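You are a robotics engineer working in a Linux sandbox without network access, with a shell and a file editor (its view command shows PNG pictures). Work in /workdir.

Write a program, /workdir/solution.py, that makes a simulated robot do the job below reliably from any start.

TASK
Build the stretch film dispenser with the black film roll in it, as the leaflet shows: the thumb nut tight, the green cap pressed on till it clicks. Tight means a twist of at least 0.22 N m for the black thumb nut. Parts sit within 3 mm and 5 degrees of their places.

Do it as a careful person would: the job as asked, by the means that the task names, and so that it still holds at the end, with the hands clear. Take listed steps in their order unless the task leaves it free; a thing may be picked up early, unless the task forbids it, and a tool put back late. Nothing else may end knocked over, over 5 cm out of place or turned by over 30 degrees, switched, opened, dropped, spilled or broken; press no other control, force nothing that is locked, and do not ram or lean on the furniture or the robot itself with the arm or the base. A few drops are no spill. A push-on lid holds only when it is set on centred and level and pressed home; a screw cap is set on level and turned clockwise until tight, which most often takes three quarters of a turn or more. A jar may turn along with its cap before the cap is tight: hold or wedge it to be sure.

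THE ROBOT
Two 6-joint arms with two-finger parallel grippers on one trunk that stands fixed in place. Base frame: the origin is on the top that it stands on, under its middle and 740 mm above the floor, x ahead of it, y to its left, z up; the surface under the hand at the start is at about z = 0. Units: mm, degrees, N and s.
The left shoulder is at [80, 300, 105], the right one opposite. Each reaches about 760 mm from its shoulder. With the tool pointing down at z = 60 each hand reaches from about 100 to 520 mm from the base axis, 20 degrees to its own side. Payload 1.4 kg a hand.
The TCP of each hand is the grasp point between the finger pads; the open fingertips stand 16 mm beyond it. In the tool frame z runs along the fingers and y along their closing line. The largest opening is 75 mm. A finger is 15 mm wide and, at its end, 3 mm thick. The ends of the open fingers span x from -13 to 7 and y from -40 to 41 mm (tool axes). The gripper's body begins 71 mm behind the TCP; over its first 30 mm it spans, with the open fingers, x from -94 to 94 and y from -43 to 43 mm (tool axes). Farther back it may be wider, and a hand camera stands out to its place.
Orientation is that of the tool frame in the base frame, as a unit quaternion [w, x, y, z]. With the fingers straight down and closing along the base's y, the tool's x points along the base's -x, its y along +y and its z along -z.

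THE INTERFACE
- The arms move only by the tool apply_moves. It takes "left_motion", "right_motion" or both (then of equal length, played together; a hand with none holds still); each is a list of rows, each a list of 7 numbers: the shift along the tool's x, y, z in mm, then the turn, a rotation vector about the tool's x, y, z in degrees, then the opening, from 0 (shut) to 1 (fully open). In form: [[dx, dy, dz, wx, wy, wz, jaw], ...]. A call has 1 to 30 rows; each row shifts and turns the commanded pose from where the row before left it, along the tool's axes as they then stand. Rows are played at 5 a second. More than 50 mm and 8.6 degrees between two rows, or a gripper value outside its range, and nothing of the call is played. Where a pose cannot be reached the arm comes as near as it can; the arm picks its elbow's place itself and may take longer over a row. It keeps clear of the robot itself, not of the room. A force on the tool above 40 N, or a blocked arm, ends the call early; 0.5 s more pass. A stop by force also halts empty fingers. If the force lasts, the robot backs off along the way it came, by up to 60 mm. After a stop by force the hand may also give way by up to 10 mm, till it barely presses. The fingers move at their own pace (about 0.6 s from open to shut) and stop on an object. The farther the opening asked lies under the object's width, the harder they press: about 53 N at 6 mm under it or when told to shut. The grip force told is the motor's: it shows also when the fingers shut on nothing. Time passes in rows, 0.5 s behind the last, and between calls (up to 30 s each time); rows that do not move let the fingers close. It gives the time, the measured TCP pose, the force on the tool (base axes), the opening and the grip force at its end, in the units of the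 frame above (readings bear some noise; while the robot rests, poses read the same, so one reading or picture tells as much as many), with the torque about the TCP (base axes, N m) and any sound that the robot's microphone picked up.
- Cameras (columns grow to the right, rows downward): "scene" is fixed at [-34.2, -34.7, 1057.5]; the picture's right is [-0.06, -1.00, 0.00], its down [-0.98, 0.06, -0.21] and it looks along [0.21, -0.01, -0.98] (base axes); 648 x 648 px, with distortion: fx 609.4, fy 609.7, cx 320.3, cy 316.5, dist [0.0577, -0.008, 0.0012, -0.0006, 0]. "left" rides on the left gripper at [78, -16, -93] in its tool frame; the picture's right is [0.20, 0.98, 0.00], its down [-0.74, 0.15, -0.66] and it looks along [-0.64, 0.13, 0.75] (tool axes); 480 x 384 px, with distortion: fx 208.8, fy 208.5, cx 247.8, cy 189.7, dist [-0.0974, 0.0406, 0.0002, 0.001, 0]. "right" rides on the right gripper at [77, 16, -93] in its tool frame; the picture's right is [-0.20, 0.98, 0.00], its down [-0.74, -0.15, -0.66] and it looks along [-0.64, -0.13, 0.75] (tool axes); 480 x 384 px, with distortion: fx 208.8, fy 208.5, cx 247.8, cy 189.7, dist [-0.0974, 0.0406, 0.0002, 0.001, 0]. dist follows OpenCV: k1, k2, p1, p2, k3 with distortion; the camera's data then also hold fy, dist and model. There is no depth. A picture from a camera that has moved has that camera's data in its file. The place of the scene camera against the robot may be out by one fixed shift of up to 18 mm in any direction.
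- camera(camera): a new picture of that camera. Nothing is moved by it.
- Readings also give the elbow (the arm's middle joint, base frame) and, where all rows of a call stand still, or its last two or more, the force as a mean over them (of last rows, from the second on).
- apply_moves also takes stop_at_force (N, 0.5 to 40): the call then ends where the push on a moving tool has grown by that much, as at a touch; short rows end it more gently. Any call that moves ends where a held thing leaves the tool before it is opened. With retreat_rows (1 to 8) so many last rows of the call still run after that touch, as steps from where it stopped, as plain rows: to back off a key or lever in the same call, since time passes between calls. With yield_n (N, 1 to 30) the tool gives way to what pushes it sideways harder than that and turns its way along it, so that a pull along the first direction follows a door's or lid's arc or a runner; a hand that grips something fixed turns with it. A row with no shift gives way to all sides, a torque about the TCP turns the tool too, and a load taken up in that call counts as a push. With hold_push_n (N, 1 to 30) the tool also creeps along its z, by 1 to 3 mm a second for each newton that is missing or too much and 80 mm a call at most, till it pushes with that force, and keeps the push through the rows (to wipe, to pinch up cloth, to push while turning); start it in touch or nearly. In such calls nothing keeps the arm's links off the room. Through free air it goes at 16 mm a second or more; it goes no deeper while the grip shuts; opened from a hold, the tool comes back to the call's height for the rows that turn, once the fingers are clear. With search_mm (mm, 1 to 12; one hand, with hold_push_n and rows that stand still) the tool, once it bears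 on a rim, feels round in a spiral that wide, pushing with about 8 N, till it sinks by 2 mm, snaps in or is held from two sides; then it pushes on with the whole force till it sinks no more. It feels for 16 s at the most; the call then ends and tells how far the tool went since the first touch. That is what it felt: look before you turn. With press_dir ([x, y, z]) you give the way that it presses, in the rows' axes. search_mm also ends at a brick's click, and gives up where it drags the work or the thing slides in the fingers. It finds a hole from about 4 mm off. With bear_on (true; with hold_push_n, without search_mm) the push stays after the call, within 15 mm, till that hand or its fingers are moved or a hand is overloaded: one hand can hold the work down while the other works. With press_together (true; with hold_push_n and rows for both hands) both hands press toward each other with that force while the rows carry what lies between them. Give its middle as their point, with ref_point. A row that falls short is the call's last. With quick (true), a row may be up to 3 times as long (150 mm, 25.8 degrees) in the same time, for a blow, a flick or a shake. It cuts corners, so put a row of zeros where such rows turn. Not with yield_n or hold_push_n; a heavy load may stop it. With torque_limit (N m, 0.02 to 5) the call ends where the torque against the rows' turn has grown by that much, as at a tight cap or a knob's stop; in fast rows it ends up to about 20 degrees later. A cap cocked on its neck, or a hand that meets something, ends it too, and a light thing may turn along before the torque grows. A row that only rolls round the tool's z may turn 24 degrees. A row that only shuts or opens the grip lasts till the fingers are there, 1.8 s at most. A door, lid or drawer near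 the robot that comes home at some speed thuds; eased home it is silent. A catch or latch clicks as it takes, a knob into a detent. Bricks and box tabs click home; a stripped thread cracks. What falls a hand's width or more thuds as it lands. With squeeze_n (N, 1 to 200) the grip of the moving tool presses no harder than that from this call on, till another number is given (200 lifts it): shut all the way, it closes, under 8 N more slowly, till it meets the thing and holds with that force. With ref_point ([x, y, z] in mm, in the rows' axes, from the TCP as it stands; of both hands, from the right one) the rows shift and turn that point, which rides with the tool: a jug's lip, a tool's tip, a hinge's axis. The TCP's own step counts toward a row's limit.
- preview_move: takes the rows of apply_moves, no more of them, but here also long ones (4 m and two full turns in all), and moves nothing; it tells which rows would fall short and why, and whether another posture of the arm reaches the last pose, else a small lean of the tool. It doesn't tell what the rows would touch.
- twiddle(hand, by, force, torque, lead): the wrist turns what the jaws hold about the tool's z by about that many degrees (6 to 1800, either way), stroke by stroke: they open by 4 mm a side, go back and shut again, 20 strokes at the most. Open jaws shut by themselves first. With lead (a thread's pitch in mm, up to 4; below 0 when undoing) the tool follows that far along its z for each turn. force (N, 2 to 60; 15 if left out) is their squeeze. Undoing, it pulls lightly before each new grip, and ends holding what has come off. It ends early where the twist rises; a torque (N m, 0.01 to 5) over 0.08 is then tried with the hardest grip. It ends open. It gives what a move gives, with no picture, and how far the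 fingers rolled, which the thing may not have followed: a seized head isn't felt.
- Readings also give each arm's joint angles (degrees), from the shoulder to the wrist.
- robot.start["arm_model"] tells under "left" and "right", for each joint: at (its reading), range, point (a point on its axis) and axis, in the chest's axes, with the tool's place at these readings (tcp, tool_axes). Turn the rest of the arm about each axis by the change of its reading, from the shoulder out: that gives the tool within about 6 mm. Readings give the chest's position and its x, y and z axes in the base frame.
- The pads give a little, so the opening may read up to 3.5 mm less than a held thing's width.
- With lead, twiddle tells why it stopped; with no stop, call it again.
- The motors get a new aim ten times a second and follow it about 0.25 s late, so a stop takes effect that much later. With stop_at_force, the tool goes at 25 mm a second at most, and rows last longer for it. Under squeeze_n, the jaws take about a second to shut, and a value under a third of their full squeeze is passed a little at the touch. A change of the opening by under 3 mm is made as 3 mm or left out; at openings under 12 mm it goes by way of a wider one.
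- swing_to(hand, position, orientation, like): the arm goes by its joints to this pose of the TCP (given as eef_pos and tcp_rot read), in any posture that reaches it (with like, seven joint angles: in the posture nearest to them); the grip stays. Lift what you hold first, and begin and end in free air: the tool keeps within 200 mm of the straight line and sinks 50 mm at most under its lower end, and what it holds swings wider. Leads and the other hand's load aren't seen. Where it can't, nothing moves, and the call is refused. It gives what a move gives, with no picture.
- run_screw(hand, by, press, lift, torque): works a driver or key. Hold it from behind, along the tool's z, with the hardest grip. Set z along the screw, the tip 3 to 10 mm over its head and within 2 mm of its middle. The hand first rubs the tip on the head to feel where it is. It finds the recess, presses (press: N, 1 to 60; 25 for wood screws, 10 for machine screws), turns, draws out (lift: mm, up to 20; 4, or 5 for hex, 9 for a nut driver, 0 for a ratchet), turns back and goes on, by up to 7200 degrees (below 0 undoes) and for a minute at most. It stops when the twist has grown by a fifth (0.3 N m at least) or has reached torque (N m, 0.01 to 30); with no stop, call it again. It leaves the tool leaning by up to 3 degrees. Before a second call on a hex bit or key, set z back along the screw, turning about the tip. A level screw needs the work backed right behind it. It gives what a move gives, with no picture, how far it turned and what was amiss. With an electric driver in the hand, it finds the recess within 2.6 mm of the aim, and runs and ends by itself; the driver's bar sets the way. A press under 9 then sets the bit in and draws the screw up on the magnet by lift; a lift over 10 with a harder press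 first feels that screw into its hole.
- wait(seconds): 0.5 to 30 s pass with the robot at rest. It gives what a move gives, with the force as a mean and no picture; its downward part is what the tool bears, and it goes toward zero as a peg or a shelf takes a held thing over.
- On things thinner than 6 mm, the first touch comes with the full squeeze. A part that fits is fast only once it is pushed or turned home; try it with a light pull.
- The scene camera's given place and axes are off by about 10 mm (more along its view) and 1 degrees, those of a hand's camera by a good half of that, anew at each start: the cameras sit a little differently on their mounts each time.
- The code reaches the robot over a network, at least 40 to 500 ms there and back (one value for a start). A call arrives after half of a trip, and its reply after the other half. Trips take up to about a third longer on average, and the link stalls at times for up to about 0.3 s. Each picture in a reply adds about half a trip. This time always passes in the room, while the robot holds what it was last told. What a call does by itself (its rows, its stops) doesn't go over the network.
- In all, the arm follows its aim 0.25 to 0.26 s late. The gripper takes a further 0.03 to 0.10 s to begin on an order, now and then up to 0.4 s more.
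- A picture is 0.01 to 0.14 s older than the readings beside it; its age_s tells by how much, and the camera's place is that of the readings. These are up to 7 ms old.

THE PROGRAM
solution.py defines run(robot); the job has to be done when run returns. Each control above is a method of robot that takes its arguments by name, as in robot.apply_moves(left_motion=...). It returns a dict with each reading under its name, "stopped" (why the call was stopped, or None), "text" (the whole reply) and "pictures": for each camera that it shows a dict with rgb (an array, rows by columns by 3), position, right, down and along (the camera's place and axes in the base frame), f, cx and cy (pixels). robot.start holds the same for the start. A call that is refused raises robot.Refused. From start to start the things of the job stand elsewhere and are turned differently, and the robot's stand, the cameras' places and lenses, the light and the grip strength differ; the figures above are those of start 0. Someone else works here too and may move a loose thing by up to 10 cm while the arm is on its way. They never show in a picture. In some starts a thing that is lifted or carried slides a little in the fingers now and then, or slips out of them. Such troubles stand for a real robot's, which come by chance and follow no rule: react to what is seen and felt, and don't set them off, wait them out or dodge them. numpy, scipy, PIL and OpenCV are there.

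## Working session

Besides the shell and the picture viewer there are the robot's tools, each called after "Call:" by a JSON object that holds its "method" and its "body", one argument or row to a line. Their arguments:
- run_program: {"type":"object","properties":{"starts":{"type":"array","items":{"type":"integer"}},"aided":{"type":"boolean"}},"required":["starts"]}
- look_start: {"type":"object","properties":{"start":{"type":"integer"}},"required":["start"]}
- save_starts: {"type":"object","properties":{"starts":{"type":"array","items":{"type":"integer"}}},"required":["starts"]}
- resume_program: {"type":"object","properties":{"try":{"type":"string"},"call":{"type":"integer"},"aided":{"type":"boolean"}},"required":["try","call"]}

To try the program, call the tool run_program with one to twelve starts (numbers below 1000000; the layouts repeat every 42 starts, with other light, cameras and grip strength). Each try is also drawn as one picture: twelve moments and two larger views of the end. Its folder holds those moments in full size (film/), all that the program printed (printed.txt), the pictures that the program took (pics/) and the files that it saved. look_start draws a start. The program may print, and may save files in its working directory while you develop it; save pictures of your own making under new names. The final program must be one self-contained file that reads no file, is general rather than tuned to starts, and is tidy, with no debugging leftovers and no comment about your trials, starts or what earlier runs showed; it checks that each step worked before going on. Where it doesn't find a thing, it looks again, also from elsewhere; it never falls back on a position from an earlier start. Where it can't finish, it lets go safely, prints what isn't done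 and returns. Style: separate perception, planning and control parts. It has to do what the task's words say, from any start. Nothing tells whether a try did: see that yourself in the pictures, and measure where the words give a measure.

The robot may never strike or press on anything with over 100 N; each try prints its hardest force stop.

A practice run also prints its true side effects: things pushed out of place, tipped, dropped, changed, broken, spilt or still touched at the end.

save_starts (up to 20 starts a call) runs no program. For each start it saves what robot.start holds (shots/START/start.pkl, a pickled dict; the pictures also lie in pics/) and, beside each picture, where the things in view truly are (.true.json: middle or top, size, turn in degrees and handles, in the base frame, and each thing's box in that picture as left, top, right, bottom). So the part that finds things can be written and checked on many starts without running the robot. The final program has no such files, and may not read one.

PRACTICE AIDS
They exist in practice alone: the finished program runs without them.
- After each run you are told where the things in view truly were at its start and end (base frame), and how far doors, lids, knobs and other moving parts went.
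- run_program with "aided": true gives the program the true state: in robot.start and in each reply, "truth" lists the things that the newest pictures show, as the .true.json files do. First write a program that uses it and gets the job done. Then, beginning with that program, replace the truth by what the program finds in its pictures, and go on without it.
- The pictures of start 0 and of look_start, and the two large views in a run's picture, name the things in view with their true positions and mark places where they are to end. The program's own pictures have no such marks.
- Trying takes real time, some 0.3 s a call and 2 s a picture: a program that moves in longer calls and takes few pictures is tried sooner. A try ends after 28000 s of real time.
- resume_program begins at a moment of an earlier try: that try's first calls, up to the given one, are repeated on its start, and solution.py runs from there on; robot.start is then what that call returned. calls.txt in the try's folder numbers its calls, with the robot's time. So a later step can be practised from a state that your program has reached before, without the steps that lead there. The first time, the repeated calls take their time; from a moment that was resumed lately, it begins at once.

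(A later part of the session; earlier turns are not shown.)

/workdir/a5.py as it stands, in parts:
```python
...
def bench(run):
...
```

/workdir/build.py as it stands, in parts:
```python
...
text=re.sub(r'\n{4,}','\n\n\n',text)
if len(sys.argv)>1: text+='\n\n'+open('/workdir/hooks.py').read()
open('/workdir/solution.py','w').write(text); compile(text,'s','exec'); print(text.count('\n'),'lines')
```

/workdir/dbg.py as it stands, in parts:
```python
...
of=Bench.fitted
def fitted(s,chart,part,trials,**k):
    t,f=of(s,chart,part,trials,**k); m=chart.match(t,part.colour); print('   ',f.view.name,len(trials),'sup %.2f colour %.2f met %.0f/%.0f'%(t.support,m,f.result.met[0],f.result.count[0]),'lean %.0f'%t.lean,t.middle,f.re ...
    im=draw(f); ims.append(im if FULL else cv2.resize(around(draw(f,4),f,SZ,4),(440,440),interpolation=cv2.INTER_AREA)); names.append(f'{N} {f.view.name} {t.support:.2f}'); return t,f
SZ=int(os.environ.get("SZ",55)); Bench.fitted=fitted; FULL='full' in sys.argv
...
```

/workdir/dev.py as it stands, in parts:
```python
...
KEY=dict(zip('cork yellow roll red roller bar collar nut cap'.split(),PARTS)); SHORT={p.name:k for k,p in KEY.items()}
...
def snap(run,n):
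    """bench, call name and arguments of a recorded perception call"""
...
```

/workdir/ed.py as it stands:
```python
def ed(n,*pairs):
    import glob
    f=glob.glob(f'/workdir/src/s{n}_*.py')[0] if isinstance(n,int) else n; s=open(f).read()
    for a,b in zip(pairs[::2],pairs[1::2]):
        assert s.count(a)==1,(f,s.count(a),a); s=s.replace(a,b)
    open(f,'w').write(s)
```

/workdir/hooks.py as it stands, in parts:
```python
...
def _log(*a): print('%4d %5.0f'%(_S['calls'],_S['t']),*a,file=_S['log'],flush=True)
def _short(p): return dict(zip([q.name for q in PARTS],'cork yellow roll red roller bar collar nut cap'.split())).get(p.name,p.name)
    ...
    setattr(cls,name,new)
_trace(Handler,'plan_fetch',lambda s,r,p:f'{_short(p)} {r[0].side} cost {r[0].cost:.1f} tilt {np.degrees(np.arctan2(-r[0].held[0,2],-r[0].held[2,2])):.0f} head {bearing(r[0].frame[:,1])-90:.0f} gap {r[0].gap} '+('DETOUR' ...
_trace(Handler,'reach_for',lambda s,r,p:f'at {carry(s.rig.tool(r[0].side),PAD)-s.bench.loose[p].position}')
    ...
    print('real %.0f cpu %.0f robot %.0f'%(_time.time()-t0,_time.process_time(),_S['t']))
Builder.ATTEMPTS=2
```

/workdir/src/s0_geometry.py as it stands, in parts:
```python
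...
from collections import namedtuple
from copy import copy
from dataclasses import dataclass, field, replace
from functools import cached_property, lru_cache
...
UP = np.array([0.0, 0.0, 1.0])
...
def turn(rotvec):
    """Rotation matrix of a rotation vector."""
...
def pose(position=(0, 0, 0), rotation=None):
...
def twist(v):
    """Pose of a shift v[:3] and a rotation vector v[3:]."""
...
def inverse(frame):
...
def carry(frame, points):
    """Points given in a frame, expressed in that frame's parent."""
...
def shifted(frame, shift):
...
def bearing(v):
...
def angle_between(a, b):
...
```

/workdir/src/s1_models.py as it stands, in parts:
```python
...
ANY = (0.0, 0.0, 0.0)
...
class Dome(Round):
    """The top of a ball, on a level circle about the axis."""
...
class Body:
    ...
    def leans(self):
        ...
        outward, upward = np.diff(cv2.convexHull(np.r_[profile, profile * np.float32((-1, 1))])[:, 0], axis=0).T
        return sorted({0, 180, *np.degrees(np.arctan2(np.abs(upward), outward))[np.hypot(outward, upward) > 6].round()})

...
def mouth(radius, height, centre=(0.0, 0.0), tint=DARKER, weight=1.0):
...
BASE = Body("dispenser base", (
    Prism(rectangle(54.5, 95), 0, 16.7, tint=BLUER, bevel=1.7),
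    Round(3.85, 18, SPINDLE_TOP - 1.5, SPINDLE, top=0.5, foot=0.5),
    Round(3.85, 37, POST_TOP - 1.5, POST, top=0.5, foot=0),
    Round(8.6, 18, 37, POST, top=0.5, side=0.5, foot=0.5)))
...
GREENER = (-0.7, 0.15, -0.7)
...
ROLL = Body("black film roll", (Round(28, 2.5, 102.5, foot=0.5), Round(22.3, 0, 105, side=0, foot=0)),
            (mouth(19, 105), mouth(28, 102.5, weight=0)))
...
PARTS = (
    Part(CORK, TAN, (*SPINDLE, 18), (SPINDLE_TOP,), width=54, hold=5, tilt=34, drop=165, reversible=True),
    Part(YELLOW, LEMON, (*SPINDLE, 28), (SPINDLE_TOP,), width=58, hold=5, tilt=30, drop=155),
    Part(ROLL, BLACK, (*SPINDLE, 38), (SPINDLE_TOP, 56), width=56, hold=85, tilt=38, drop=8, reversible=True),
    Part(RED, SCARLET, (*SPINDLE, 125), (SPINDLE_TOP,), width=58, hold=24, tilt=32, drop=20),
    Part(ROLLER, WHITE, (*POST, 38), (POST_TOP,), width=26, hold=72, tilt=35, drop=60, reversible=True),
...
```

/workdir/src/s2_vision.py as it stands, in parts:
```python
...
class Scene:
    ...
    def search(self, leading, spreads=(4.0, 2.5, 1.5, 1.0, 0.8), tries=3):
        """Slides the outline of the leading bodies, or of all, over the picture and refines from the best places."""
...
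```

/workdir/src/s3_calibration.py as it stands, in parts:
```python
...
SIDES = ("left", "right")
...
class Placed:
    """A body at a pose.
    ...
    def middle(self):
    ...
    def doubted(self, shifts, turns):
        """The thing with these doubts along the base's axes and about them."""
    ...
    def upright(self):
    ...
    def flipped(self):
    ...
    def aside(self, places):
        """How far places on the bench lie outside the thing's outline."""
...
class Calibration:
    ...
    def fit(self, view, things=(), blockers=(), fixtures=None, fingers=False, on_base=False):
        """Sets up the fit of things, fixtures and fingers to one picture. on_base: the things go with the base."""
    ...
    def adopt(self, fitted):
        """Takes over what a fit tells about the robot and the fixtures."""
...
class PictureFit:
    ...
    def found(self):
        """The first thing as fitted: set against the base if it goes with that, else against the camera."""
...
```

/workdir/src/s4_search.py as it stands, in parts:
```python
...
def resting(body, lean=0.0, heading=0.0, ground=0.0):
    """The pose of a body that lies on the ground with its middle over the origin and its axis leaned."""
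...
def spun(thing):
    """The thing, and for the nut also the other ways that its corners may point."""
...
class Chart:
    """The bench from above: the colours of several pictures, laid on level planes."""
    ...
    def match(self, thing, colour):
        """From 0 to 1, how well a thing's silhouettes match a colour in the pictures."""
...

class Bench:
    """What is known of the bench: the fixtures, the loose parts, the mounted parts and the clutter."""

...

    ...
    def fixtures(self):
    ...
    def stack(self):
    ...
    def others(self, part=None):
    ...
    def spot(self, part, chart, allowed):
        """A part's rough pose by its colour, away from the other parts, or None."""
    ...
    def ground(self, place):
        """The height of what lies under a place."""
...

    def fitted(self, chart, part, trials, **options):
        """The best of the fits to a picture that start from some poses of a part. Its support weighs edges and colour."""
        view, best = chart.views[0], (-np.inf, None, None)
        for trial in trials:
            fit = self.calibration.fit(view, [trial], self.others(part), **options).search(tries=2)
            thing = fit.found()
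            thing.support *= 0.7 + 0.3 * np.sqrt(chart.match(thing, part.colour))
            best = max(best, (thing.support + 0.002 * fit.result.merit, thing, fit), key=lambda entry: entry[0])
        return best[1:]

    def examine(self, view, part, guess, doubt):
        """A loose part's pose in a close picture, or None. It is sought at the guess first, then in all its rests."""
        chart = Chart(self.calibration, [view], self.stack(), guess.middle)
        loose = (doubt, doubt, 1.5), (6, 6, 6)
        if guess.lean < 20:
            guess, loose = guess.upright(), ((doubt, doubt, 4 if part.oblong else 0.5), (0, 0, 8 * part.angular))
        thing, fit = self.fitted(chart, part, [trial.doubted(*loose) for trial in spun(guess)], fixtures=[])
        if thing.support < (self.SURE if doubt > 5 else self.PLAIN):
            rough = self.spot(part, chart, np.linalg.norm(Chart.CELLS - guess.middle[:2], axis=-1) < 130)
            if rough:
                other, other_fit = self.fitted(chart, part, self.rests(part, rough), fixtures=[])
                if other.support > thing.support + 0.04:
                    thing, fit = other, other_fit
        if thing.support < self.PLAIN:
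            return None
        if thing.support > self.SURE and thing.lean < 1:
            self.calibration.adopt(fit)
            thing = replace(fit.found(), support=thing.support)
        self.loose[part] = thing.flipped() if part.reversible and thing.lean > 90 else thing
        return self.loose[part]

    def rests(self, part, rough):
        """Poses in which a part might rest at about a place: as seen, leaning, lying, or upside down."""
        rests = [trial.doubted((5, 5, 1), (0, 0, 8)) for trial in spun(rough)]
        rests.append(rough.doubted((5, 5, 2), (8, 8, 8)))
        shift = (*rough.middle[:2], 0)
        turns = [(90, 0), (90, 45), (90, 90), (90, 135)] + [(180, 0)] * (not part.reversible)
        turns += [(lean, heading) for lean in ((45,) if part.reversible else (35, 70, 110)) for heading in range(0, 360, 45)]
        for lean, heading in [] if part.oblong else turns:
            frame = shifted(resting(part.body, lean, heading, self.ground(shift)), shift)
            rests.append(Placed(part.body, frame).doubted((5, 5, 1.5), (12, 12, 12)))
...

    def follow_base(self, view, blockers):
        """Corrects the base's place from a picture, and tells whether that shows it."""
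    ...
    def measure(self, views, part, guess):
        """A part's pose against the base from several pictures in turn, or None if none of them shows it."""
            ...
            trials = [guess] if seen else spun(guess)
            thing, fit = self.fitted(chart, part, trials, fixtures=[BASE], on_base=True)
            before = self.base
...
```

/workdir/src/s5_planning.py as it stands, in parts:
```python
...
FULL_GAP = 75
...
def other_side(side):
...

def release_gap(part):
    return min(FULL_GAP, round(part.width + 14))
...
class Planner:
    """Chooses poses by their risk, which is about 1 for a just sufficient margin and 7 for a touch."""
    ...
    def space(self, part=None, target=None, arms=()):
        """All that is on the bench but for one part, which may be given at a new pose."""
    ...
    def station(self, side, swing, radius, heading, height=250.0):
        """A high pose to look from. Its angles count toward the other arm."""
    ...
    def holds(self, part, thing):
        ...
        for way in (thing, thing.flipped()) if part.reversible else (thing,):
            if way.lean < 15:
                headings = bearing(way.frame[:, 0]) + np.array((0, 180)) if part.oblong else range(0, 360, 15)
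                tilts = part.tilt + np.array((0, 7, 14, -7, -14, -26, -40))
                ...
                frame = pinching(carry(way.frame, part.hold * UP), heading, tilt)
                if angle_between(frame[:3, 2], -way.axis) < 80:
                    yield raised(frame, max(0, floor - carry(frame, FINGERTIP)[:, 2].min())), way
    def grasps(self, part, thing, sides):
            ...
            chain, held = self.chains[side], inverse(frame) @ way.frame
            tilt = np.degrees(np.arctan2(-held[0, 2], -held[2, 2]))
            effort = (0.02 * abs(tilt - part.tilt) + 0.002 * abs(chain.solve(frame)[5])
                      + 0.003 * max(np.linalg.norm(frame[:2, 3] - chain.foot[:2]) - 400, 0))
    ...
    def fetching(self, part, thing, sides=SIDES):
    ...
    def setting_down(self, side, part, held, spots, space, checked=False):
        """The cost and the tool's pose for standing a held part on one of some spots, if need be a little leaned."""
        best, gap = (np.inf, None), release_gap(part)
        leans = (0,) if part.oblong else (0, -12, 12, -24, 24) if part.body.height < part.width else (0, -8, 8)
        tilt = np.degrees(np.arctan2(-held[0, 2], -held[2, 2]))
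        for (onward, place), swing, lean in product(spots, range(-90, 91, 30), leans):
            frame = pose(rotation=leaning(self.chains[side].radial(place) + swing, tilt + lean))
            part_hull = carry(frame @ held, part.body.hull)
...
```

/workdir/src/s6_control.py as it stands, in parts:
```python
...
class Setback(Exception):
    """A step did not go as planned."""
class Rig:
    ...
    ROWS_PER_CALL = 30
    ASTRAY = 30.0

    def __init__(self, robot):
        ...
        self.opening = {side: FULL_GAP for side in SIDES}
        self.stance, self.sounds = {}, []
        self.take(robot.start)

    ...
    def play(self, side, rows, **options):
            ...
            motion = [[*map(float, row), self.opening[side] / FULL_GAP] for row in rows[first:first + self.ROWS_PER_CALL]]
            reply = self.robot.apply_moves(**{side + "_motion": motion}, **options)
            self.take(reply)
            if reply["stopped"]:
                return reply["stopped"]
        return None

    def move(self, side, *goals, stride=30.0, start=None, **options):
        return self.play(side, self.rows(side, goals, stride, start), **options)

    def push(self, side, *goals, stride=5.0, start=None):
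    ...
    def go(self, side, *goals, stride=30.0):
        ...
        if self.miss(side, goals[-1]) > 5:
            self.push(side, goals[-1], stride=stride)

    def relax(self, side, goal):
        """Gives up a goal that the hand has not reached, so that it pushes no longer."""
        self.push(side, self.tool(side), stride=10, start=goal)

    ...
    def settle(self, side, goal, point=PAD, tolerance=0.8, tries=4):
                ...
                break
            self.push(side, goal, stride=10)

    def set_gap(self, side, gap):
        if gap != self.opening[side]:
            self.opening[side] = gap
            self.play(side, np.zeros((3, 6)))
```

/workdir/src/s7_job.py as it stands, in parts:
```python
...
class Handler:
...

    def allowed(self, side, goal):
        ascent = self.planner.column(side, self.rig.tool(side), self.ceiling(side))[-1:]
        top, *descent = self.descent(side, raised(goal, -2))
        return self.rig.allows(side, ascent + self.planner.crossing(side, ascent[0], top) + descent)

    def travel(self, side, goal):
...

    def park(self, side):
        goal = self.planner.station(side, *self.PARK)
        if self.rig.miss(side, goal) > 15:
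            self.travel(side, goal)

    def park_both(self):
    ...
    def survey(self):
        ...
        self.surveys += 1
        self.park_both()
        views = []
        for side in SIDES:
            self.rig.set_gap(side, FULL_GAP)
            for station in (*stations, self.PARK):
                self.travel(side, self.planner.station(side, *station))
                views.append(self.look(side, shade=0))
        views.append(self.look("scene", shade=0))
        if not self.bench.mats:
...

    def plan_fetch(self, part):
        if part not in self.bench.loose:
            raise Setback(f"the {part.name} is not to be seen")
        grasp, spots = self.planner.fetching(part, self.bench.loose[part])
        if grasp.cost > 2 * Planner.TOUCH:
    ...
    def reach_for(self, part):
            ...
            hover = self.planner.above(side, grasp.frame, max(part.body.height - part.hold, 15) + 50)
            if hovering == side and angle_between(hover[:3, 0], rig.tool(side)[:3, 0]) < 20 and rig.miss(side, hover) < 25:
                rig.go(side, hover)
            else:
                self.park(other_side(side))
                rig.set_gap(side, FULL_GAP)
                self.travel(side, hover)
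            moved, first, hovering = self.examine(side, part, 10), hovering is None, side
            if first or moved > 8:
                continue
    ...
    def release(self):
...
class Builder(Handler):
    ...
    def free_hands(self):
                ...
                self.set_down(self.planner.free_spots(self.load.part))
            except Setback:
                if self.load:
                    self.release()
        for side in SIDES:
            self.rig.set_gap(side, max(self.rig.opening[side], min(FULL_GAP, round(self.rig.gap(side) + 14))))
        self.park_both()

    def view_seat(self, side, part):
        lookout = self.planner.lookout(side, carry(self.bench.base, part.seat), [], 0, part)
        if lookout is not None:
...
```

View /workdir/v/m.png

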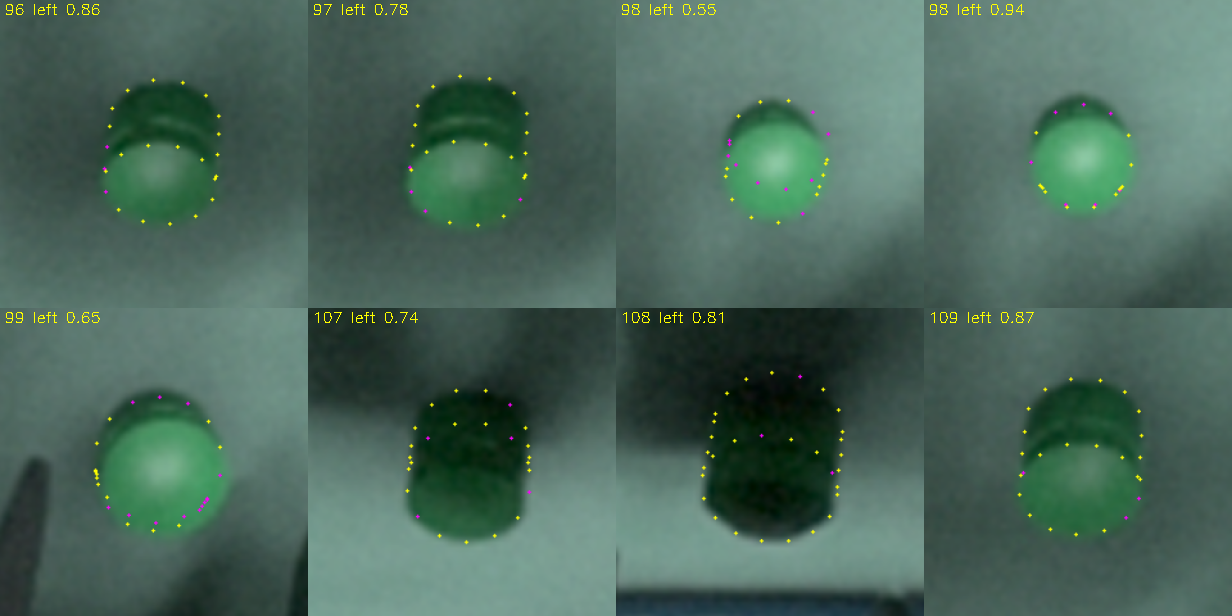

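```bash
cd /workdir && export OMP_NUM_THREADS=1 OPENBLAS_NUM_THREADS=1 && cat > e1.py <<'E'
from ed import ed
ed(1,'''(mouth(4.3, 0),))''','''
           (mouth(4.3, 0), mouth(9, 9, tint=ANY, weight=0.5)))''','''Dome(9, 14, 17, tint=GREENER)), \n''','''Dome(9, 14, 17, tint=GREENER)),\n''')
E
python3 e1.py; cat > c3.py <<'E'
from dev import *
from multiprocessing import Pool
def cls(B,part,rough):
    shift=(*rough.middle[:2],0); g=B.ground(shift); out={}
    for lean in list(part.body.leans)+[25,50]:
        if part.reversible and lean>90: continue
        hs=[0] if lean in (0,180) else range(0,180 if part.reversible and lean==90 else 360,45)
        T=[Placed(part.body,shifted(resting(part.body,lean,h,g),shift)) for h in hs]
        if lean in (0,180): out[lean]=[t.doubted((5,5,1),(0,0,8*part.angular)) for t0 in T for t in spun(t0)]
        elif lean in (25,50): out[lean]=[t.doubted((5,5,1.5),(10,10,20)) for t in T]
        else: out[lean]=[t.doubted((5,5,1),(2,2,20)) for t in T]
    return out
def go(x):
    run,n=x; B,call,(v,part,g,doubt)=snap(run,n); t=(v.truth or {}).get(part.name,{})
    chart=Chart(B.calibration,[v],B.stack(),g.middle); s=f'{run[5:]} {n} {SHORT[part.name]} d{doubt} T{t.get("tilt")} |'
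    rough=B.spot(part,chart,np.linalg.norm(Chart.CELLS-g.middle[:2],axis=-1)<130) or g
    for lean,T in cls(B,part,rough).items():
        R=[]
        for tr in T:
            f=B.calibration.fit(v,[tr],B.others(part),fixtures=[]).search(tries=2); th=f.found(); sup=th.support*(0.7+0.3*np.sqrt(chart.match(th,part.colour))); R.append(((sup-.45)*f.result.count[0],sup,th.lean))
        e,sup,l=max(R); s+=f' {l:3.0f}:{e:4.1f}/{100*sup:2.0f}'
    return s
if __name__=='__main__':
    X=[]
    for r in sorted(glob.glob('runs/03[6-9]*')+glob.glob('runs/04*')):
        for l in open(r+'/log.txt'):
            w=l.split()
            if len(w)>4 and w[3]=='examine' and w[4] in sys.argv[1:]: X.append((r,int(w[2][1:])))
    for s in Pool(2).imap(go,X): print(s,flush=True)
E
python3 c3.py cap
```

```text
Traceback (most recent call last):
  File "/workdir/c3.py", line 26, in <module>
    for l in open(r+'/log.txt'):
             ~~~~^^^^^^^^^^^^^^
FileNotFoundError: [Errno 2] No such file or directory: 'runs/037_start1/log.txt'
```

```bash
cd /workdir && export OMP_NUM_THREADS=1 OPENBLAS_NUM_THREADS=1 && sed -i "s|sorted(glob.glob('runs/03\[6-9\]\*')+glob.glob('runs/04\*'))|[os.path.dirname(f) for f in sorted(glob.glob('runs/03[6-9]*/log.txt')+glob.glob('runs/04*/log.txt'))]|" c3.py && python3 c3.py cap
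```

```text
038_start1 95 cap d10 T0 |   0:11.2/85  90: 7.7/73 156:10.5/69 180: 7.6/63   2:12.1/88  21:11.0/79
038_start1 96 cap d10 T0 |   0:12.3/89  90: 9.6/79 156: 8.3/64 180: 9.0/65   2:13.5/93  24: 8.7/71
038_start1 97 cap d3 T0 |   0: 6.3/61  89: 3.4/55 154: 5.6/57 180: 1.6/48  17: 9.4/71  25: 6.8/64
039_start3 93 cap d10 T0 |   0: 3.5/56  90:-0.9/43 149: 0.7/47 180:-4.9/34   4: 4.4/58  39: 5.0/62
039_start3 94 cap d10 T0 |   0: 9.1/76  89: 4.6/61 153: 1.2/48 180: 2.9/52   3:10.6/79  51: 5.3/61
039_start3 95 cap d3 T0 |   0: 9.7/71  88: 5.8/62 153:-1.2/42 180: 6.2/58  19: 8.1/68  20: 7.2/65
039_start3 96 cap d10 T0 |   0:10.8/85  91: 8.1/75 153: 3.7/53 180: 4.3/56   2:11.2/87   0:10.7/85
039_start3 97 cap d10 T0 |   0: 8.9/78  89: 5.4/65 154: 1.3/48 180: 1.4/49   1: 8.9/78   1: 8.9/78
039_start3 98 cap d10 T0 |   0: 6.3/69  89: 5.5/59 154: 4.6/58 180: 3.9/55   2: 9.0/80  25: 6.2/71
039_start3 99 cap d3 T0 |   0: 5.2/64  90: 1.8/50 152: 2.6/51 180: 2.7/51  14: 9.8/77  59: 3.6/56
039_start3 106 cap d10 T0 |   0: 5.4/65  90: 3.3/56 154: 1.2/48 180: 2.2/51   2: 6.8/70   1: 5.3/65
039_start3 107 cap d10 T0 |   0:12.3/88  88: 8.3/76 152: 5.0/57 180: 9.0/69   0:12.3/87  68: 8.8/65
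039_start3 108 cap d3 T0 |   0: 7.2/65  90: 1.0/48 154: 6.2/59 180: 4.5/54  18:12.1/80  19:11.8/79
039_start3 109 cap d10 T0 |   0:10.3/82  90: 9.2/78 154: 2.7/51 180: 4.4/56   1:10.3/82   0:10.3/82
039_start3 110 cap d10 T0 |   0:11.7/84  90: 5.9/66 154: 8.6/64 180: 9.4/66   3:12.8/89   4:12.8/89
039_start3 111 cap d10 T0 |   0: 8.4/75  90: 6.4/68 151: 1.4/48 180: 5.5/58   3:10.3/82   1: 8.4/75
039_start3 112 cap d10 T0 |   0:12.1/84  90: 8.3/75 155: 9.1/66 180: 9.8/67   2:12.3/86  63: 9.5/65
039_start3 113 cap d10 T0 |   0: 7.9/74  90: 5.3/65 151: 3.6/55 180: 0.4/46   4: 7.2/72   1: 7.3/72
039_start4 90 cap d10 T0 |   0:12.8/85  90: 4.5/58 151: 3.3/52 180: 5.7/58   1:11.7/80   2: 8.9/73
039_start4 91 cap d10 T0 |   0:14.0/92  90: 6.5/68 155: 1.3/48 180: 3.4/54   1:13.9/91  14: 5.0/60
039_start4 94 cap d10 T0 |   0:10.1/81  89: 4.1/60 155: 4.4/54 180:-8.8/25   0:10.0/81  47: 6.7/67
039_start4 95 cap d10 T0 |   0:12.2/86  89: 5.1/63 153: 2.2/50 180: 7.9/63   1:12.1/84  62: 6.9/60
039_start4 96 cap d3 T0 |   0:11.0/75  89: 3.7/52 152: 1.7/50 180: 5.4/56   2: 9.9/73  57: 3.1/55
039_start4 97 cap d10 T87 |   0:-0.7/42  88: 8.8/74 152: 2.7/51 180:-6.4/30  28: 6.1/67  65: 4.9/62
039_start4 98 cap d10 T87 |   0: 5.7/67  89:11.1/85 154: 5.2/59 180: 0.5/46  18: 7.9/75  58: 8.3/76
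039_start4 99 cap d3 T87 |   0: 4.0/58  89:14.3/85 152: 5.3/56 180: 2.1/50  28: 6.8/67  42: 9.3/70
040_start5 93 cap d10 T0 |   0: 9.9/80  91: 3.6/56 150: 2.3/50 180: 2.1/50   3: 6.0/64   1: 9.9/80
040_start5 94 cap d10 T0 |   0:12.8/88  90: 7.3/71 154: 9.6/67 180: 6.6/60   0:13.3/85  45: 4.9/60
040_start5 95 cap d3 T0 |   0:12.4/79  89: 9.1/72 154: 6.3/59 180: 7.1/60   2:14.0/84  27:11.6/79
040_start5 96 cap d10 T87 |   0:-0.4/43  89:17.2/86 152: 2.7/52 180:-4.0/35  30: 7.7/74  41: 8.8/75
040_start5 97 cap d10 T87 |   0:-2.8/35  90:16.1/84 155: 6.6/61 180:-4.0/34  24:10.7/83  34:10.4/77
040_start5 98 cap d3 T87 |   0:-0.5/44  90: 9.3/65 154: 1.6/48 180:-2.4/40  34: 4.4/58  37: 4.8/59
040_start5 109 cap d10 T180 |   0: 5.1/63  89: 4.0/59 154: 3.5/52 180:14.0/77  37: 6.9/73  38: 6.9/72
040_start5 110 cap d10 T180 |   0: 7.0/70  88: 3.9/54 154: 1.7/49 180:10.0/68  38: 5.5/66  22: 3.2/54
040_start5 111 cap d10 T180 |   0: 9.8/80  89: 4.9/63 155: 4.2/55 180:11.6/75  41: 4.7/63  53: 4.5/61
040_start5 112 cap d3 T180 |   0: 7.6/66  90: 2.9/52 153: 0.4/46 180: 5.3/56   1: 9.1/69  35: 2.7/52
040_start5 113 cap d10 T143 |   0: 3.4/58  90: 2.2/53 150:12.9/74 180:-1.6/41  36: 7.5/70  43: 7.6/70
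040_start5 114 cap d10 T143 |   0: 4.7/61  89: 2.6/50 151: 2.9/52 180:-5.5/33  11: 5.9/61  52: 5.2/56
040_start5 115 cap d3 T143 |   0: 0.7/47  91: 2.0/50 151: 6.1/56 180:-3.3/39  42: 9.7/64  63: 7.4/66
040_start6 90 cap d10 T0 |   0: 7.3/71  89: 7.1/70 155: 4.3/54 180: 2.2/50   2: 9.6/79  73: 6.0/66
040_start6 91 cap d10 T0 |   0: 7.3/71  90: 6.8/69 154: 3.9/53 180: 5.4/57   3: 8.7/76   3: 7.8/73
040_start6 92 cap d3 T0 |   0:15.7/85  90: 5.8/55 154: 7.7/60 180:14.7/74   3:16.3/87  49: 8.3/71
040_start6 93 cap d10 T0 |   0:12.0/88  90: 9.6/78 155: 5.3/56 180: 8.1/63   3:12.4/89  24: 8.6/71
040_start6 94 cap d3 T0 |   0:11.1/73  89: 7.3/58 155: 2.4/49 180: 9.6/64   2:13.9/80  56: 8.7/69
```

```bash
cd /workdir && export OMP_NUM_THREADS=1 OPENBLAS_NUM_THREADS=1 && cat > e1.py <<'E'
from ed import ed
s=open('src/s4_search.py').read()
a=s.index('    def fitted(self'); b=s.index('    def follow_base')
s=s[:a]+'''    def fitted(self, chart, part, trials, **options):
        """The best of the fits to a picture that start from some poses of a part; an odd lean counts against one."""
        sightings = []
        for trial in trials:
            fit = self.calibration.fit(chart.views[0], [trial], self.others(part), **options).search(tries=2)
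            thing = fit.found()
            thing.support *= 0.7 + 0.3 * np.sqrt(chart.match(thing, part.colour))
            oddness = 0.03 * (thing.lean > 8) + 0.06 * (np.abs(part.body.leans - thing.lean).min() > 8)
            sightings.append(Sighting((thing.support - oddness - 0.45) * fit.result.count[0], thing, fit))
        return max(sightings, key=lambda sighting: sighting.evidence)

    def examine(self, view, part, guess, doubt):
        """A loose part's pose in a close picture, or None. It is sought at the guess first, then in all its rests."""
        chart = Chart(self.calibration, [view], self.stack(), guess.middle)
        loose = (doubt, doubt, 1.5), (4, 4, 8)
        if guess.lean < 12:
            guess, loose = guess.upright(), ((doubt, doubt, 4 if part.oblong else 0.5), (0, 0, 8 * part.angular))
        best = self.fitted(chart, part, [trial.doubted(*loose) for trial in spun(guess)], fixtures=[])
        others = []
        if best.thing.support < (self.SURE + 0.04 if doubt > 5 else self.PLAIN):
            rough = self.spot(part, chart, np.linalg.norm(Chart.CELLS - guess.middle[:2], axis=-1) < 130)
            others = self.rests(part, rough) if rough else []
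        elif doubt > 5 and not part.reversible:
            others = [trial.doubted((2, 2, 0.5), (2, 2, 8)) for trial in spun(best.thing.flipped())]
        if others:
            other = self.fitted(chart, part, others, fixtures=[])
            best = other if other.evidence > best.evidence + 1 else best
        _, thing, fit = best
        if thing.support < self.PLAIN:
            return None
        if thing.support > self.SURE and thing.lean < 1:
            self.calibration.adopt(fit)
            thing = replace(fit.found(), support=thing.support)
        self.loose[part] = thing.flipped() if part.reversible and thing.lean > 90 else thing
        return self.loose[part]

    def rests(self, part, rough):
        """Poses in which a part might rest at about a place: as seen, on any of its sides, or against a neighbour."""
        place = (*rough.middle[:2], 0)
        rests = [trial.doubted((5, 5, 1), (0, 0, 8)) for trial in spun(rough)]
        leans = [(lean, 2) for lean in part.body.leans if not (part.oblong or part.reversible and lean > 90)]
        if any(other.aside(place) < part.width / 2 + 10 for other in self.others(part) + self.fixtures()):
            rests.append(rough.doubted((5, 5, 2), (8, 8, 8)))
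            leans += [(lean, 12) for lean in (25, 55) if not part.oblong]
        for lean, doubt in leans:
            for heading in range(0, 360, 45 if lean % 180 else 360):
                frame = shifted(resting(part.body, lean, heading, self.ground(place)), place)
                rests.append(Placed(part.body, frame).doubted((5, 5, 1.5), (doubt, doubt, 20)))
        return rests

'''+s[b:]
open('src/s4_search.py','w').write(s)
ed(4,'''            thing, fit = self.fitted(chart, part, trials, fixtures=[BASE], on_base=True)''','''            _, thing, fit = self.fitted(chart, part, trials, fixtures=[BASE], on_base=True)''',
'''class Bench:''','''# A part as fitted to a picture, and how much speaks for that.
Sighting = namedtuple("Sighting", "evidence thing fit")


class Bench:''')
ed(1,'''        return sorted({0, 180, *np.degrees(np.arctan2(np.abs(upward), outward))[np.hypot(outward, upward) > 6].round()})''',
'''        leans = np.degrees(np.arctan2(np.abs(upward), outward))[np.hypot(outward, upward) > 6.5]
        return np.unique(np.r_[0, 180, leans.round()])''')
ed(5,'''            if way.lean < 15:
                headings =''','''            if not 15 < way.lean < 165:
                headings =''',
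'''                if angle_between(frame[:3, 2], -way.axis) < 80:''','''                if angle_between(frame[:3, 2], -way.axis) < 80 or not part.reversible:''',
'''        """The cost and the tool's pose for standing a held part on one of some spots, if need be a little leaned."""
        best, gap = (np.inf, None), release_gap(part)
        leans = (0,) if part.oblong else (0, -12, 12, -24, 24) if part.body.height < part.width else (0, -8, 8)
        tilt = np.degrees(np.arctan2(-held[0, 2], -held[2, 2]))
        for (onward, place), swing, lean in product(spots, range(-90, 91, 30), leans):
''','''        """The cost and the tool's pose for setting a held part on one of some spots, as nearly upright as can be."""
        best, gap, tilt = (np.inf, None), release_gap(part), grip_tilt(held)
        leans = (0,) if part.oblong else (0, -12, 12, -24, 24) if part.body.height < part.width else (0, -8, 8)
        if abs(tilt) > 80:
            leans += tuple(-np.sign(tilt) * np.arange(36, 97, 12))
        for lean, (onward, place), swing in product(leans, spots, range(-90, 91, 30)):
''',
'''            tilt = np.degrees(np.arctan2(-held[0, 2], -held[2, 2]))
            effort = (0.02 * abs(tilt - part.tilt) +''','''            effort = (0.02 * abs(grip_tilt(held) - part.tilt) +''',
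'''def release_gap(part):''','''def grip_tilt(held):
    """How far the hand has to lean for a held part to be upright."""
    return np.degrees(np.arctan2(-held[0, 2], -held[2, 2]))


def release_gap(part):''')
ed(6,'''    ASTRAY = 30.0
''','''    ASTRAY, HELD_UP = 30.0, 22.0
''',
'''        self.stance, self.sounds = {}, []
''','''        self.lag = {side: np.zeros(3) for side in SIDES}
        self.stance, self.sounds = {}, []
''',
'''            reply = self.robot.apply_moves(**{side + "_motion": motion}, **options)
''','''            try:
                reply = self.robot.apply_moves(**{side + "_motion": motion}, **options)
            except self.robot.Refused as refusal:
                return str(refusal)
''',
'''        return self.play(side, self.rows(side, goals, stride, start), **options)
''','''        """Moves through some poses, keeping count of how much more the hand lags than it last did in free air."""
        lead = 0 if start is None else self.tool(side)[:3, 3] - start[:3, 3]
        stop = self.play(side, self.rows(side, goals, stride, start), **options)
        self.lag[side] = np.zeros(3) if stop else self.lag[side] + lead + (goals[-1] - self.tool(side))[:3, 3]
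        return stop
''',
'''            self.push(side, goals[-1], stride=stride)

''','''            self.push(side, goals[-1], stride=stride)
        if self.miss(side, goals[-1]) <= 5:
            self.lag[side] = np.zeros(3)

''',
'''                break
            self.push(side, goal, stride=10)
''','''                break
            self.push(side, goal, stride=10)
            if np.linalg.norm(self.lag[side]) > self.HELD_UP:
                self.push(side, shifted(self.tool(side), -self.lag[side]), stride=10)
                raise Setback(f"something holds the {side} hand up")
''')
ed(7,'''    def allowed(self, side, goal):
        ascent''','''    def allowed(self, side, goal):
        """Whether the robot would let a hand come down to a pose. That can't be told while the other one is out."""
        if not self.parked(other_side(side)):
            return True
        ascent''',
'''    def park(self, side):
        goal = self.planner.station(side, *self.PARK)
        if self.rig.miss(side, goal) > 15:
            self.travel(side, goal)
''','''    def parked(self, side):
        return self.rig.miss(side, self.planner.station(side, *self.PARK)) < 15

    def park(self, side):
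        if not self.parked(side):
            self.travel(side, self.planner.station(side, *self.PARK))
''',
'''    def plan_fetch(self, part):
''','''    def plan_fetch(self, part, sides):
''','''fetching(part, self.bench.loose[part])''','''fetching(part, self.bench.loose[part], sides)''',
'''        self.park_both()
        for _ in range(5):
            grasp, spots = self.plan_fetch(part)
''','''        for _ in range(6):
            if hovering is None:
                self.park_both()
            grasp, spots = self.plan_fetch(part, [hovering] if hovering else SIDES)
''',
'''            if hovering == side and angle_between''','''            if hovering and angle_between''',
'''                self.park(other_side(side))
                rig.set_gap(side, FULL_GAP)
                self.travel(side, hover)
            moved, first, hovering = self.examine(side, part, 10), hovering is None, side
''','''                rig.set_gap(side, FULL_GAP)
                self.travel(side, hover)
            moved = self.examine(side, part, 10)
            first, hovering = hovering is None, side if moved < 20 else None
''',
'''            except Setback:
                if self.load:
                    self.release()
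        for side in SIDES:
            self.rig.set_gap(side, max(self.rig.opening[side], min(FULL_GAP, round(self.rig.gap(side) + 14))))
        self.park_both()
''','''            except Setback:
                self.load = None
        for side in SIDES:
            self.rig.set_gap(side, max(self.rig.opening[side], min(FULL_GAP, round(self.rig.gap(side) + 14))))
        for _ in range(3):
            with suppress(Setback):
                self.park_both()
                break
''')
ed(0,'from copy import copy\n','from contextlib import suppress\nfrom copy import copy\n')
ed('hooks.py','''lambda s,r,p:f'{_short(p)} {r[0].side} cost''','''lambda s,r,p,*a:f'{_short(p)} {r[0].side} cost''',
"Builder.ATTEMPTS=2","""_settle=Rig.settle
def _settle2(self,side,*a,**k):
    _settle(self,side,*a,**k)
    if np.linalg.norm(self.lag[side])>13: _log('    lag',self.lag[side])
Rig.settle=_settle2
Builder.ATTEMPTS=3""")
ed('dbg.py',"t,f=of(s,chart,part,trials,**k);","S=of(s,chart,part,trials,**k); _,t,f=S;","; return t,f","; return S")
E
python3 e1.py; cat > c4.py <<'E'
from dev import *
from multiprocessing import Pool
def go(x):
    run,n=x; B,call,(v,part,g,doubt)=snap(run,n); t=(v.truth or {}).get(part.name,{}); t0=time.time()
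    if doubt>5 and not part.oblong: g=g.upright() if g.lean<12 else Placed(part.body,pose((*g.middle[:2],B.ground(g.middle))))
    elif abs(g.lean-t.get('tilt',0))>20: return ''
    r=B.examine(v,part,g,doubt); bad=r is None or abs(r.lean-t.get('tilt',0))>10
    return f'{run[5:]} {n} {SHORT[part.name]} d{doubt} T{t.get("tilt")} '+('NONE' if r is None else f'lean {r.lean:.0f} sup {r.support:.2f}')+f' {time.time()-t0:.0f}s'+(' BAD' if bad else '') if bad or time.time()-t0>2 or r.lean>5 else '.'
if __name__=='__main__':
    X=[]
    for r in [os.path.dirname(f) for p in sys.argv[1:] for f in sorted(glob.glob(f'runs/{p}*/log.txt'))]:
        for l in open(r+'/log.txt'):
            w=l.split()
            if len(w)>4 and w[3]=='examine': X.append((r,int(w[2][1:])))
    for s in Pool(2).imap(go,X): print(s,end='\n' if len(s)>1 else '',flush=True)
E
python3 c4.py '03[5-9]' 04
```

```text
.............035_start0 37 roller d10 T0 lean 1 sup 0.84 5s
.....035_start0 55 collar d10 T0 lean 3 sup 0.69 2s
.....................036_start0 52 collar d10 T0 lean 0 sup 0.72 2s
036_start0 53 collar d10 T0 lean 0 sup 0.73 2s
....................................038_start1 4 cork d3 T0 lean 1 sup 0.92 2s
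............................039_start3 4 cork d3 T0 lean 0 sup 0.95 2s
........................039_start3 93 cap d10 T0 lean 0 sup 0.61 4s
....039_start3 106 cap d10 T0 lean 1 sup 0.69 4s
..............................039_start4 90 cap d10 T0 lean 0 sup 0.85 4s
039_start4 91 cap d10 T0 lean 0 sup 0.92 4s
..039_start4 97 cap d10 T87 lean 88 sup 0.72 4s
039_start4 98 cap d10 T87 lean 89 sup 0.85 4s
039_start4 99 cap d3 T87 lean 95 sup 0.57 0s
..040_start5 4 cork d3 T0 lean 0 sup 0.94 2s
.........................040_start5 96 cap d10 T87 lean 89 sup 0.86 4s
040_start5 97 cap d10 T87 lean 90 sup 0.84 4s
040_start5 109 cap d10 T180 lean 179 sup 0.77 4s
040_start5 110 cap d10 T180 lean 178 sup 0.70 4s
040_start5 111 cap d10 T180 lean 178 sup 0.78 0s
040_start5 113 cap d10 T143 lean 150 sup 0.74 4s
040_start5 114 cap d10 T143 lean 0 sup 0.61 4s BAD
........................040_start6 90 cap d10 T0 lean 1 sup 0.78 4s
040_start6 91 cap d10 T0 lean 0 sup 0.71 4s
040_start6 92 cap d3 T0 lean 18 sup 0.69 0s BAD
..
```

```bash
cd /workdir && export OMP_NUM_THREADS=1 OPENBLAS_NUM_THREADS=1 && cat > c5.py <<'E'
from dev import *
for n in (97,98):
    B,call,(v,part,g,doubt)=snap('039_start4',n); r=B.examine(v,part,Placed(part.body,pose((*g.middle[:2],0))),doubt); print(g.axis,r.axis)
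from multiprocessing import Pool
def go(x):
    k,lean,head,xy=x; B,_,_=snap('040_start6',1); B.loose={}; p=KEY[k]; P=Planner(B.calibration.chains,B,lambda *a:True); out=f'{k} {lean} {head} {xy}:'; t0=time.time()
    B.mounted={q:twist([*q.seat,0,0,90]) for q in PARTS[:PARTS.index(p)]}
    th=Placed(p.body,pose((*xy,0))@resting(p.body,lean,head))
    for i in range(4):
        B.loose[p]=th; g,spots=P.fetching(p,th)
        if g.side is None: out+=' NONE'; break
        out+=f' {g.side[0]} cost {g.cost:.1f} tilt {grip_tilt(g.held):.0f}'
        if not spots: break
        c,f=P.setting_down(g.side,p,g.held,spots,P.space(p)); q=Placed(p.body,f@g.held); L=p.body.leans[np.abs(p.body.leans-q.lean).argmin()]; out+=f' -> {q.middle[:2].round()} lean {q.lean:.0f}>{L:.0f} |'
        th=Placed(p.body,pose((*q.middle[:2],0))@resting(p.body,L,bearing(q.axis)))
    return out+' %.0fs'%(time.time()-t0)
X=[(k,l,h,xy) for k,ls in (('cap',(90,153,180)),('yellow',(124,180)),('red',(56,180)),('nut',(35,180)),('roll',(90,)),('roller',(90,)),('collar',(90,))) for l in ls for h,xy in ((30,(420,-150)),(200,(180,90)))]
for s in Pool(2).imap(go,X): print(s,flush=True)
E
python3 c5.py
```

```text
[0. 0. 1.] [-0.15 -0.99  0.03]
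[ 0.17  0.98 -0.11] [-0.14 -0.99  0.01]
cap 90 30 (420, -150): r cost 1.4 tilt 84 0s
cap 90 200 (180, 90): l cost 1.4 tilt 72 0s
cap 153 30 (420, -150): r cost 7.6 tilt 141 -> [169.  -3.] lean 96>90 | r cost 1.2 tilt 72 17s
cap 153 200 (180, 90): l cost 5.6 tilt 135 -> [169.   3.] lean 96>90 | l cost 1.3 tilt 72 46s
cap 180 30 (420, -150): r cost 18.6 tilt -141 -> [169. -98.] lean 96>90 | r cost 1.2 tilt 60 16s
cap 180 200 (180, 90): l cost 18.1 tilt -141 -> [172. 101.] lean 96>90 | l cost 1.4 tilt 72 24s
yellow 124 30 (420, -150): r cost 4.3 tilt 118 -> [150.  -1.] lean 72>90 | r cost 1.1 tilt 72 13s
yellow 124 200 (180, 90): l cost 1.8 tilt 100 0s
yellow 180 30 (420, -150): l cost 7.6 tilt -136 -> [171. 140.] lean 96>90 | l cost 1.1 tilt 60 18s
yellow 180 200 (180, 90): l cost 7.0 tilt -136 -> [171. 140.] lean 96>90 | l cost 1.1 tilt 60 24s
red 56 30 (420, -150): r cost 0.6 tilt 50 0s
red 56 200 (180, 90): l cost 0.5 tilt 38 0s
red 180 30 (420, -150): l cost 8.2 tilt -141 -> [170. 140.] lean 96>90 | l cost 1.1 tilt 66 17s
red 180 200 (180, 90): l cost 7.4 tilt -141 -> [170. 140.] lean 96>90 | l cost 1.1 tilt 66 23s
nut 35 30 (420, -150): r cost 0.2 tilt 29 0s
nut 35 200 (180, 90): l cost 0.4 tilt 29 0s
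nut 180 30 (420, -150): r cost 7.5 tilt -138 -> [ 150. -143.] lean 96>90 | l cost 1.7 tilt 96 18s
nut 180 200 (180, 90): r cost 7.3 tilt -138 -> [ 150. -143.] lean 96>90 | l cost 1.7 tilt 96 22s
roll 90 30 (420, -150): r cost 2.4 tilt -54 0s
roll 90 200 (180, 90): l cost 0.7 tilt 60 0s
roller 90 30 (420, -150): r cost 2.4 tilt -54 0s
roller 90 200 (180, 90): l cost 0.9 tilt 60 0s
collar 90 30 (420, -150): r cost 2.4 tilt -54 0s
collar 90 200 (180, 90): l cost 0.9 tilt 60 0s
```

```bash
cd /workdir && export OMP_NUM_THREADS=1 OPENBLAS_NUM_THREADS=1 && cat > e1.py <<'E'
from ed import ed
ed(5,'''                tilts = part.tilt + np.array((0, 7, 14, -7, -14, -26, -40))
            else:
                headings, tilts = bearing(way.axis) + np.array((0, 180)), range(-30, 45, 6)
''','''            else:
                headings = bearing(way.axis) + np.array((0, 180))
            tilts = part.tilt + np.array((0, 7, 14, -7, -14, -26, -40)) if way.lean <= 15 else range(-30, 45, 6)
''','np.arange(36, 97, 12)','np.arange(36, 109, 12)')
E
python3 e1.py; cat > c6.py <<'E'
from dev import *
from multiprocessing import Pool
# error of the held part's measured place against the base, replayed with the present code
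def go(x):
    run,n=x; B,call,(views,part,g)=snap(run,n); T=views[-1].truth; t,b=T[part.name],T[BASE.name]
    if len(views)<2 or t['tilt']>8 or min(v.stance[s].gap for v in views[:1] for s in SIDES)>part.width+5 or t['foot_top_z'][0]<100 and part.body is not ROLL: return None
    r=B.measure(views,part,g)
    if r is None: return run,n,SHORT[part.name],None,0
    R=turn((b['yaw']+90)*UP); e=carry(inverse(B.base),r.middle)-R.T@(np.array(t['centre'])-(*b['centre'][:2],0)); return run,n,SHORT[part.name],e,r.support
if __name__=='__main__':
    X=[]
    for r in [os.path.dirname(f) for p in sys.argv[2:] for f in sorted(glob.glob(f'runs/{p}*/log.txt'))]:
        for l in open(r+'/log.txt'):
            w=l.split()
            if len(w)>4 and w[3]=='measure' and (sys.argv[1]=='all' or w[4] in sys.argv[1]): X.append((r,int(w[2][1:])))
    last=None
    for s in filter(None,Pool(2).imap(go,X)):
        if (s[0],s[2])!=last: print(f'\n{s[0][5:]} {s[2]}',end=': '); last=s[0],s[2]
        print(f'#{s[1]}','NONE' if s[3] is None else '(%.1f %.1f %.1f)'%tuple(s[3]),end=' ')
E
python3 c6.py cap,collar,nut,bar 038 039 04 | cut -c1-330; ./lg 040_start6 696 765 | grep -v measure
```

```text
038_start1 bar: #51 (-0.1 0.7 -0.4) #52 (-0.3 -1.4 0.3) #53 (0.2 -0.0 0.4) #54 (0.6 -0.7 1.1) #55 (0.0 -0.1 0.5) 
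038_start1 collar: #61 (4.3 -2.4 -1.5) #62 (2.7 -1.8 -1.9) #63 (2.6 -0.7 -0.5) 
038_start1 nut: #69 (0.1 -0.6 0.1) #70 (-0.3 0.2 0.4) #71 (-1.0 0.4 0.6) #72 (-0.5 0.5 1.3) 
038_start1 cap: #99 (1.7 0.5 -0.3) #100 (1.6 1.4 -1.4) #101 (1.3 1.1 -1.0) 
039_start3 bar: #51 (-0.5 0.5 0.5) #52 (-0.3 -1.9 0.6) #53 (-0.6 -0.2 0.5) #54 (-0.5 0.3 1.0) 
039_start3 collar: #60 (0.4 0.2 -0.2) #61 (1.1 1.4 -0.6) #62 (1.1 1.8 -0.2) 
039_start3 nut: #68 (-0.0 -0.5 1.0) #69 (-0.1 -0.4 1.2) #70 (-0.0 -0.4 1.0) 
039_start4 bar: #47 (-0.3 1.1 0.5) #48 (-0.1 -1.6 1.4) #49 (-0.5 1.2 0.4) #50 (-0.0 0.7 2.4) #51 (0.1 0.7 1.2) 
039_start4 collar: #57 (1.5 1.6 0.3) #58 (0.2 0.9 0.3) #59 (0.9 0.9 0.5) 
039_start4 nut: #65 (-0.1 0.5 0.4) #66 (-0.3 0.3 1.3) #67 (-0.4 0.7 1.1) 
040_start5 bar: #50 (-0.8 1.2 -0.0) #51 (0.2 1.8 0.1) #52 (-0.1 1.8 -0.2) #53 (-0.6 0.5 1.4) #54 (-0.8 1.0 1.0) 
040_start5 collar: #60 (1.2 2.8 -1.1) #61 (0.9 1.2 -0.4) #62 (0.3 0.7 0.6) 
040_start5 nut: #68 (-1.0 -0.3 1.1) #69 (-0.7 -0.7 0.6) #70 (-0.3 -0.4 0.2) 
040_start6 bar: #48 (-0.6 -0.1 0.8) #49 (0.1 0.3 0.3) #50 (-0.4 1.3 0.9) #51 (-0.3 0.0 1.5) 
040_start6 collar: #57 (6.7 4.7 -2.7) #58 (2.0 2.5 -0.7) #59 (2.2 2.4 -0.7) 
040_start6 nut: #65 (-0.5 0.2 0.6) #66 (-0.7 0.4 0.7) #67 (-0.4 1.0 0.5) 
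040_start6 cap: #96 (3.1 0.8 -0.9) #97 (3.4 1.5 -0.7) #98 (3.5 1.2 -0.3) #99 (3.6 1.3 -1.2) #100 (3.0 1.2 -0.5) #101 (2.6 0.8 -0.6) #102 (3.3 0.7 -0.5) 
 696 1057 #95 follow_base left True [0.3 -0.2 0.7] 0.1s
 696 1057 bring_over Mounting(cost=0.0, yaw=130, release=172) ['right', 'left'] 0s
 699 1060 lower to 194.0 in base [0.6 -42.6 194.4] axis [-0.3 0.1] 0s
 717 1076 align (0, 0) off [0.6 -1. 0.5] 1s
 738 1095 align (0, 0) off [0.8 -0.3 -1.] 1s
 759 1116 align (1.8, 0) off [0.9 -0.1 -0.2] 1s
 762 1119 thread foot 171.5 3s
 762 1119 lower to 172 in base [4.2 -41.1 171.5] axis [-1. -1.] 0s
```

```bash
cd /workdir && export OMP_NUM_THREADS=1 OPENBLAS_NUM_THREADS=1 && SZ=60 python3 dbg.py 040_start6 58 59 97 98
```

```text
58 measure
    right 1 sup 0.83 colour 0.91 met 20/24 lean 1 [302.4    2.28 213.76] [15.] [21.]
    left 1 sup 0.60 colour 0.72 met 8/12 lean 1 [298.44  -0.35 215.34] [56.] [59.]
59 measure
    right 1 sup 0.72 colour 0.84 met 17/23 lean 0 [301.56   2.43 209.32] [17.] [21.]
    left 1 sup 0.36 colour 0.69 met 4/11 lean 1 [301.24   2.25 209.46] [56.5] [59.]
97 measure
    right 1 sup 0.85 colour 0.53 met 18/19 lean 1 [300.51 -83.6  204.25] [40.] [45.]
    left 1 sup 0.23 colour 0.00 met 4/10 lean 0 [300.73 -83.71 204.19] [23.] [23.]
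98 measure
    right 1 sup 0.82 colour 0.55 met 16/18 lean 1 [300.58 -84.08 196.68] [43.] [46.5]
    left 1 sup 0.12 colour 0.00 met 2/5 lean 1 [302.98 -82.87 195.01] [23.] [23.]
```

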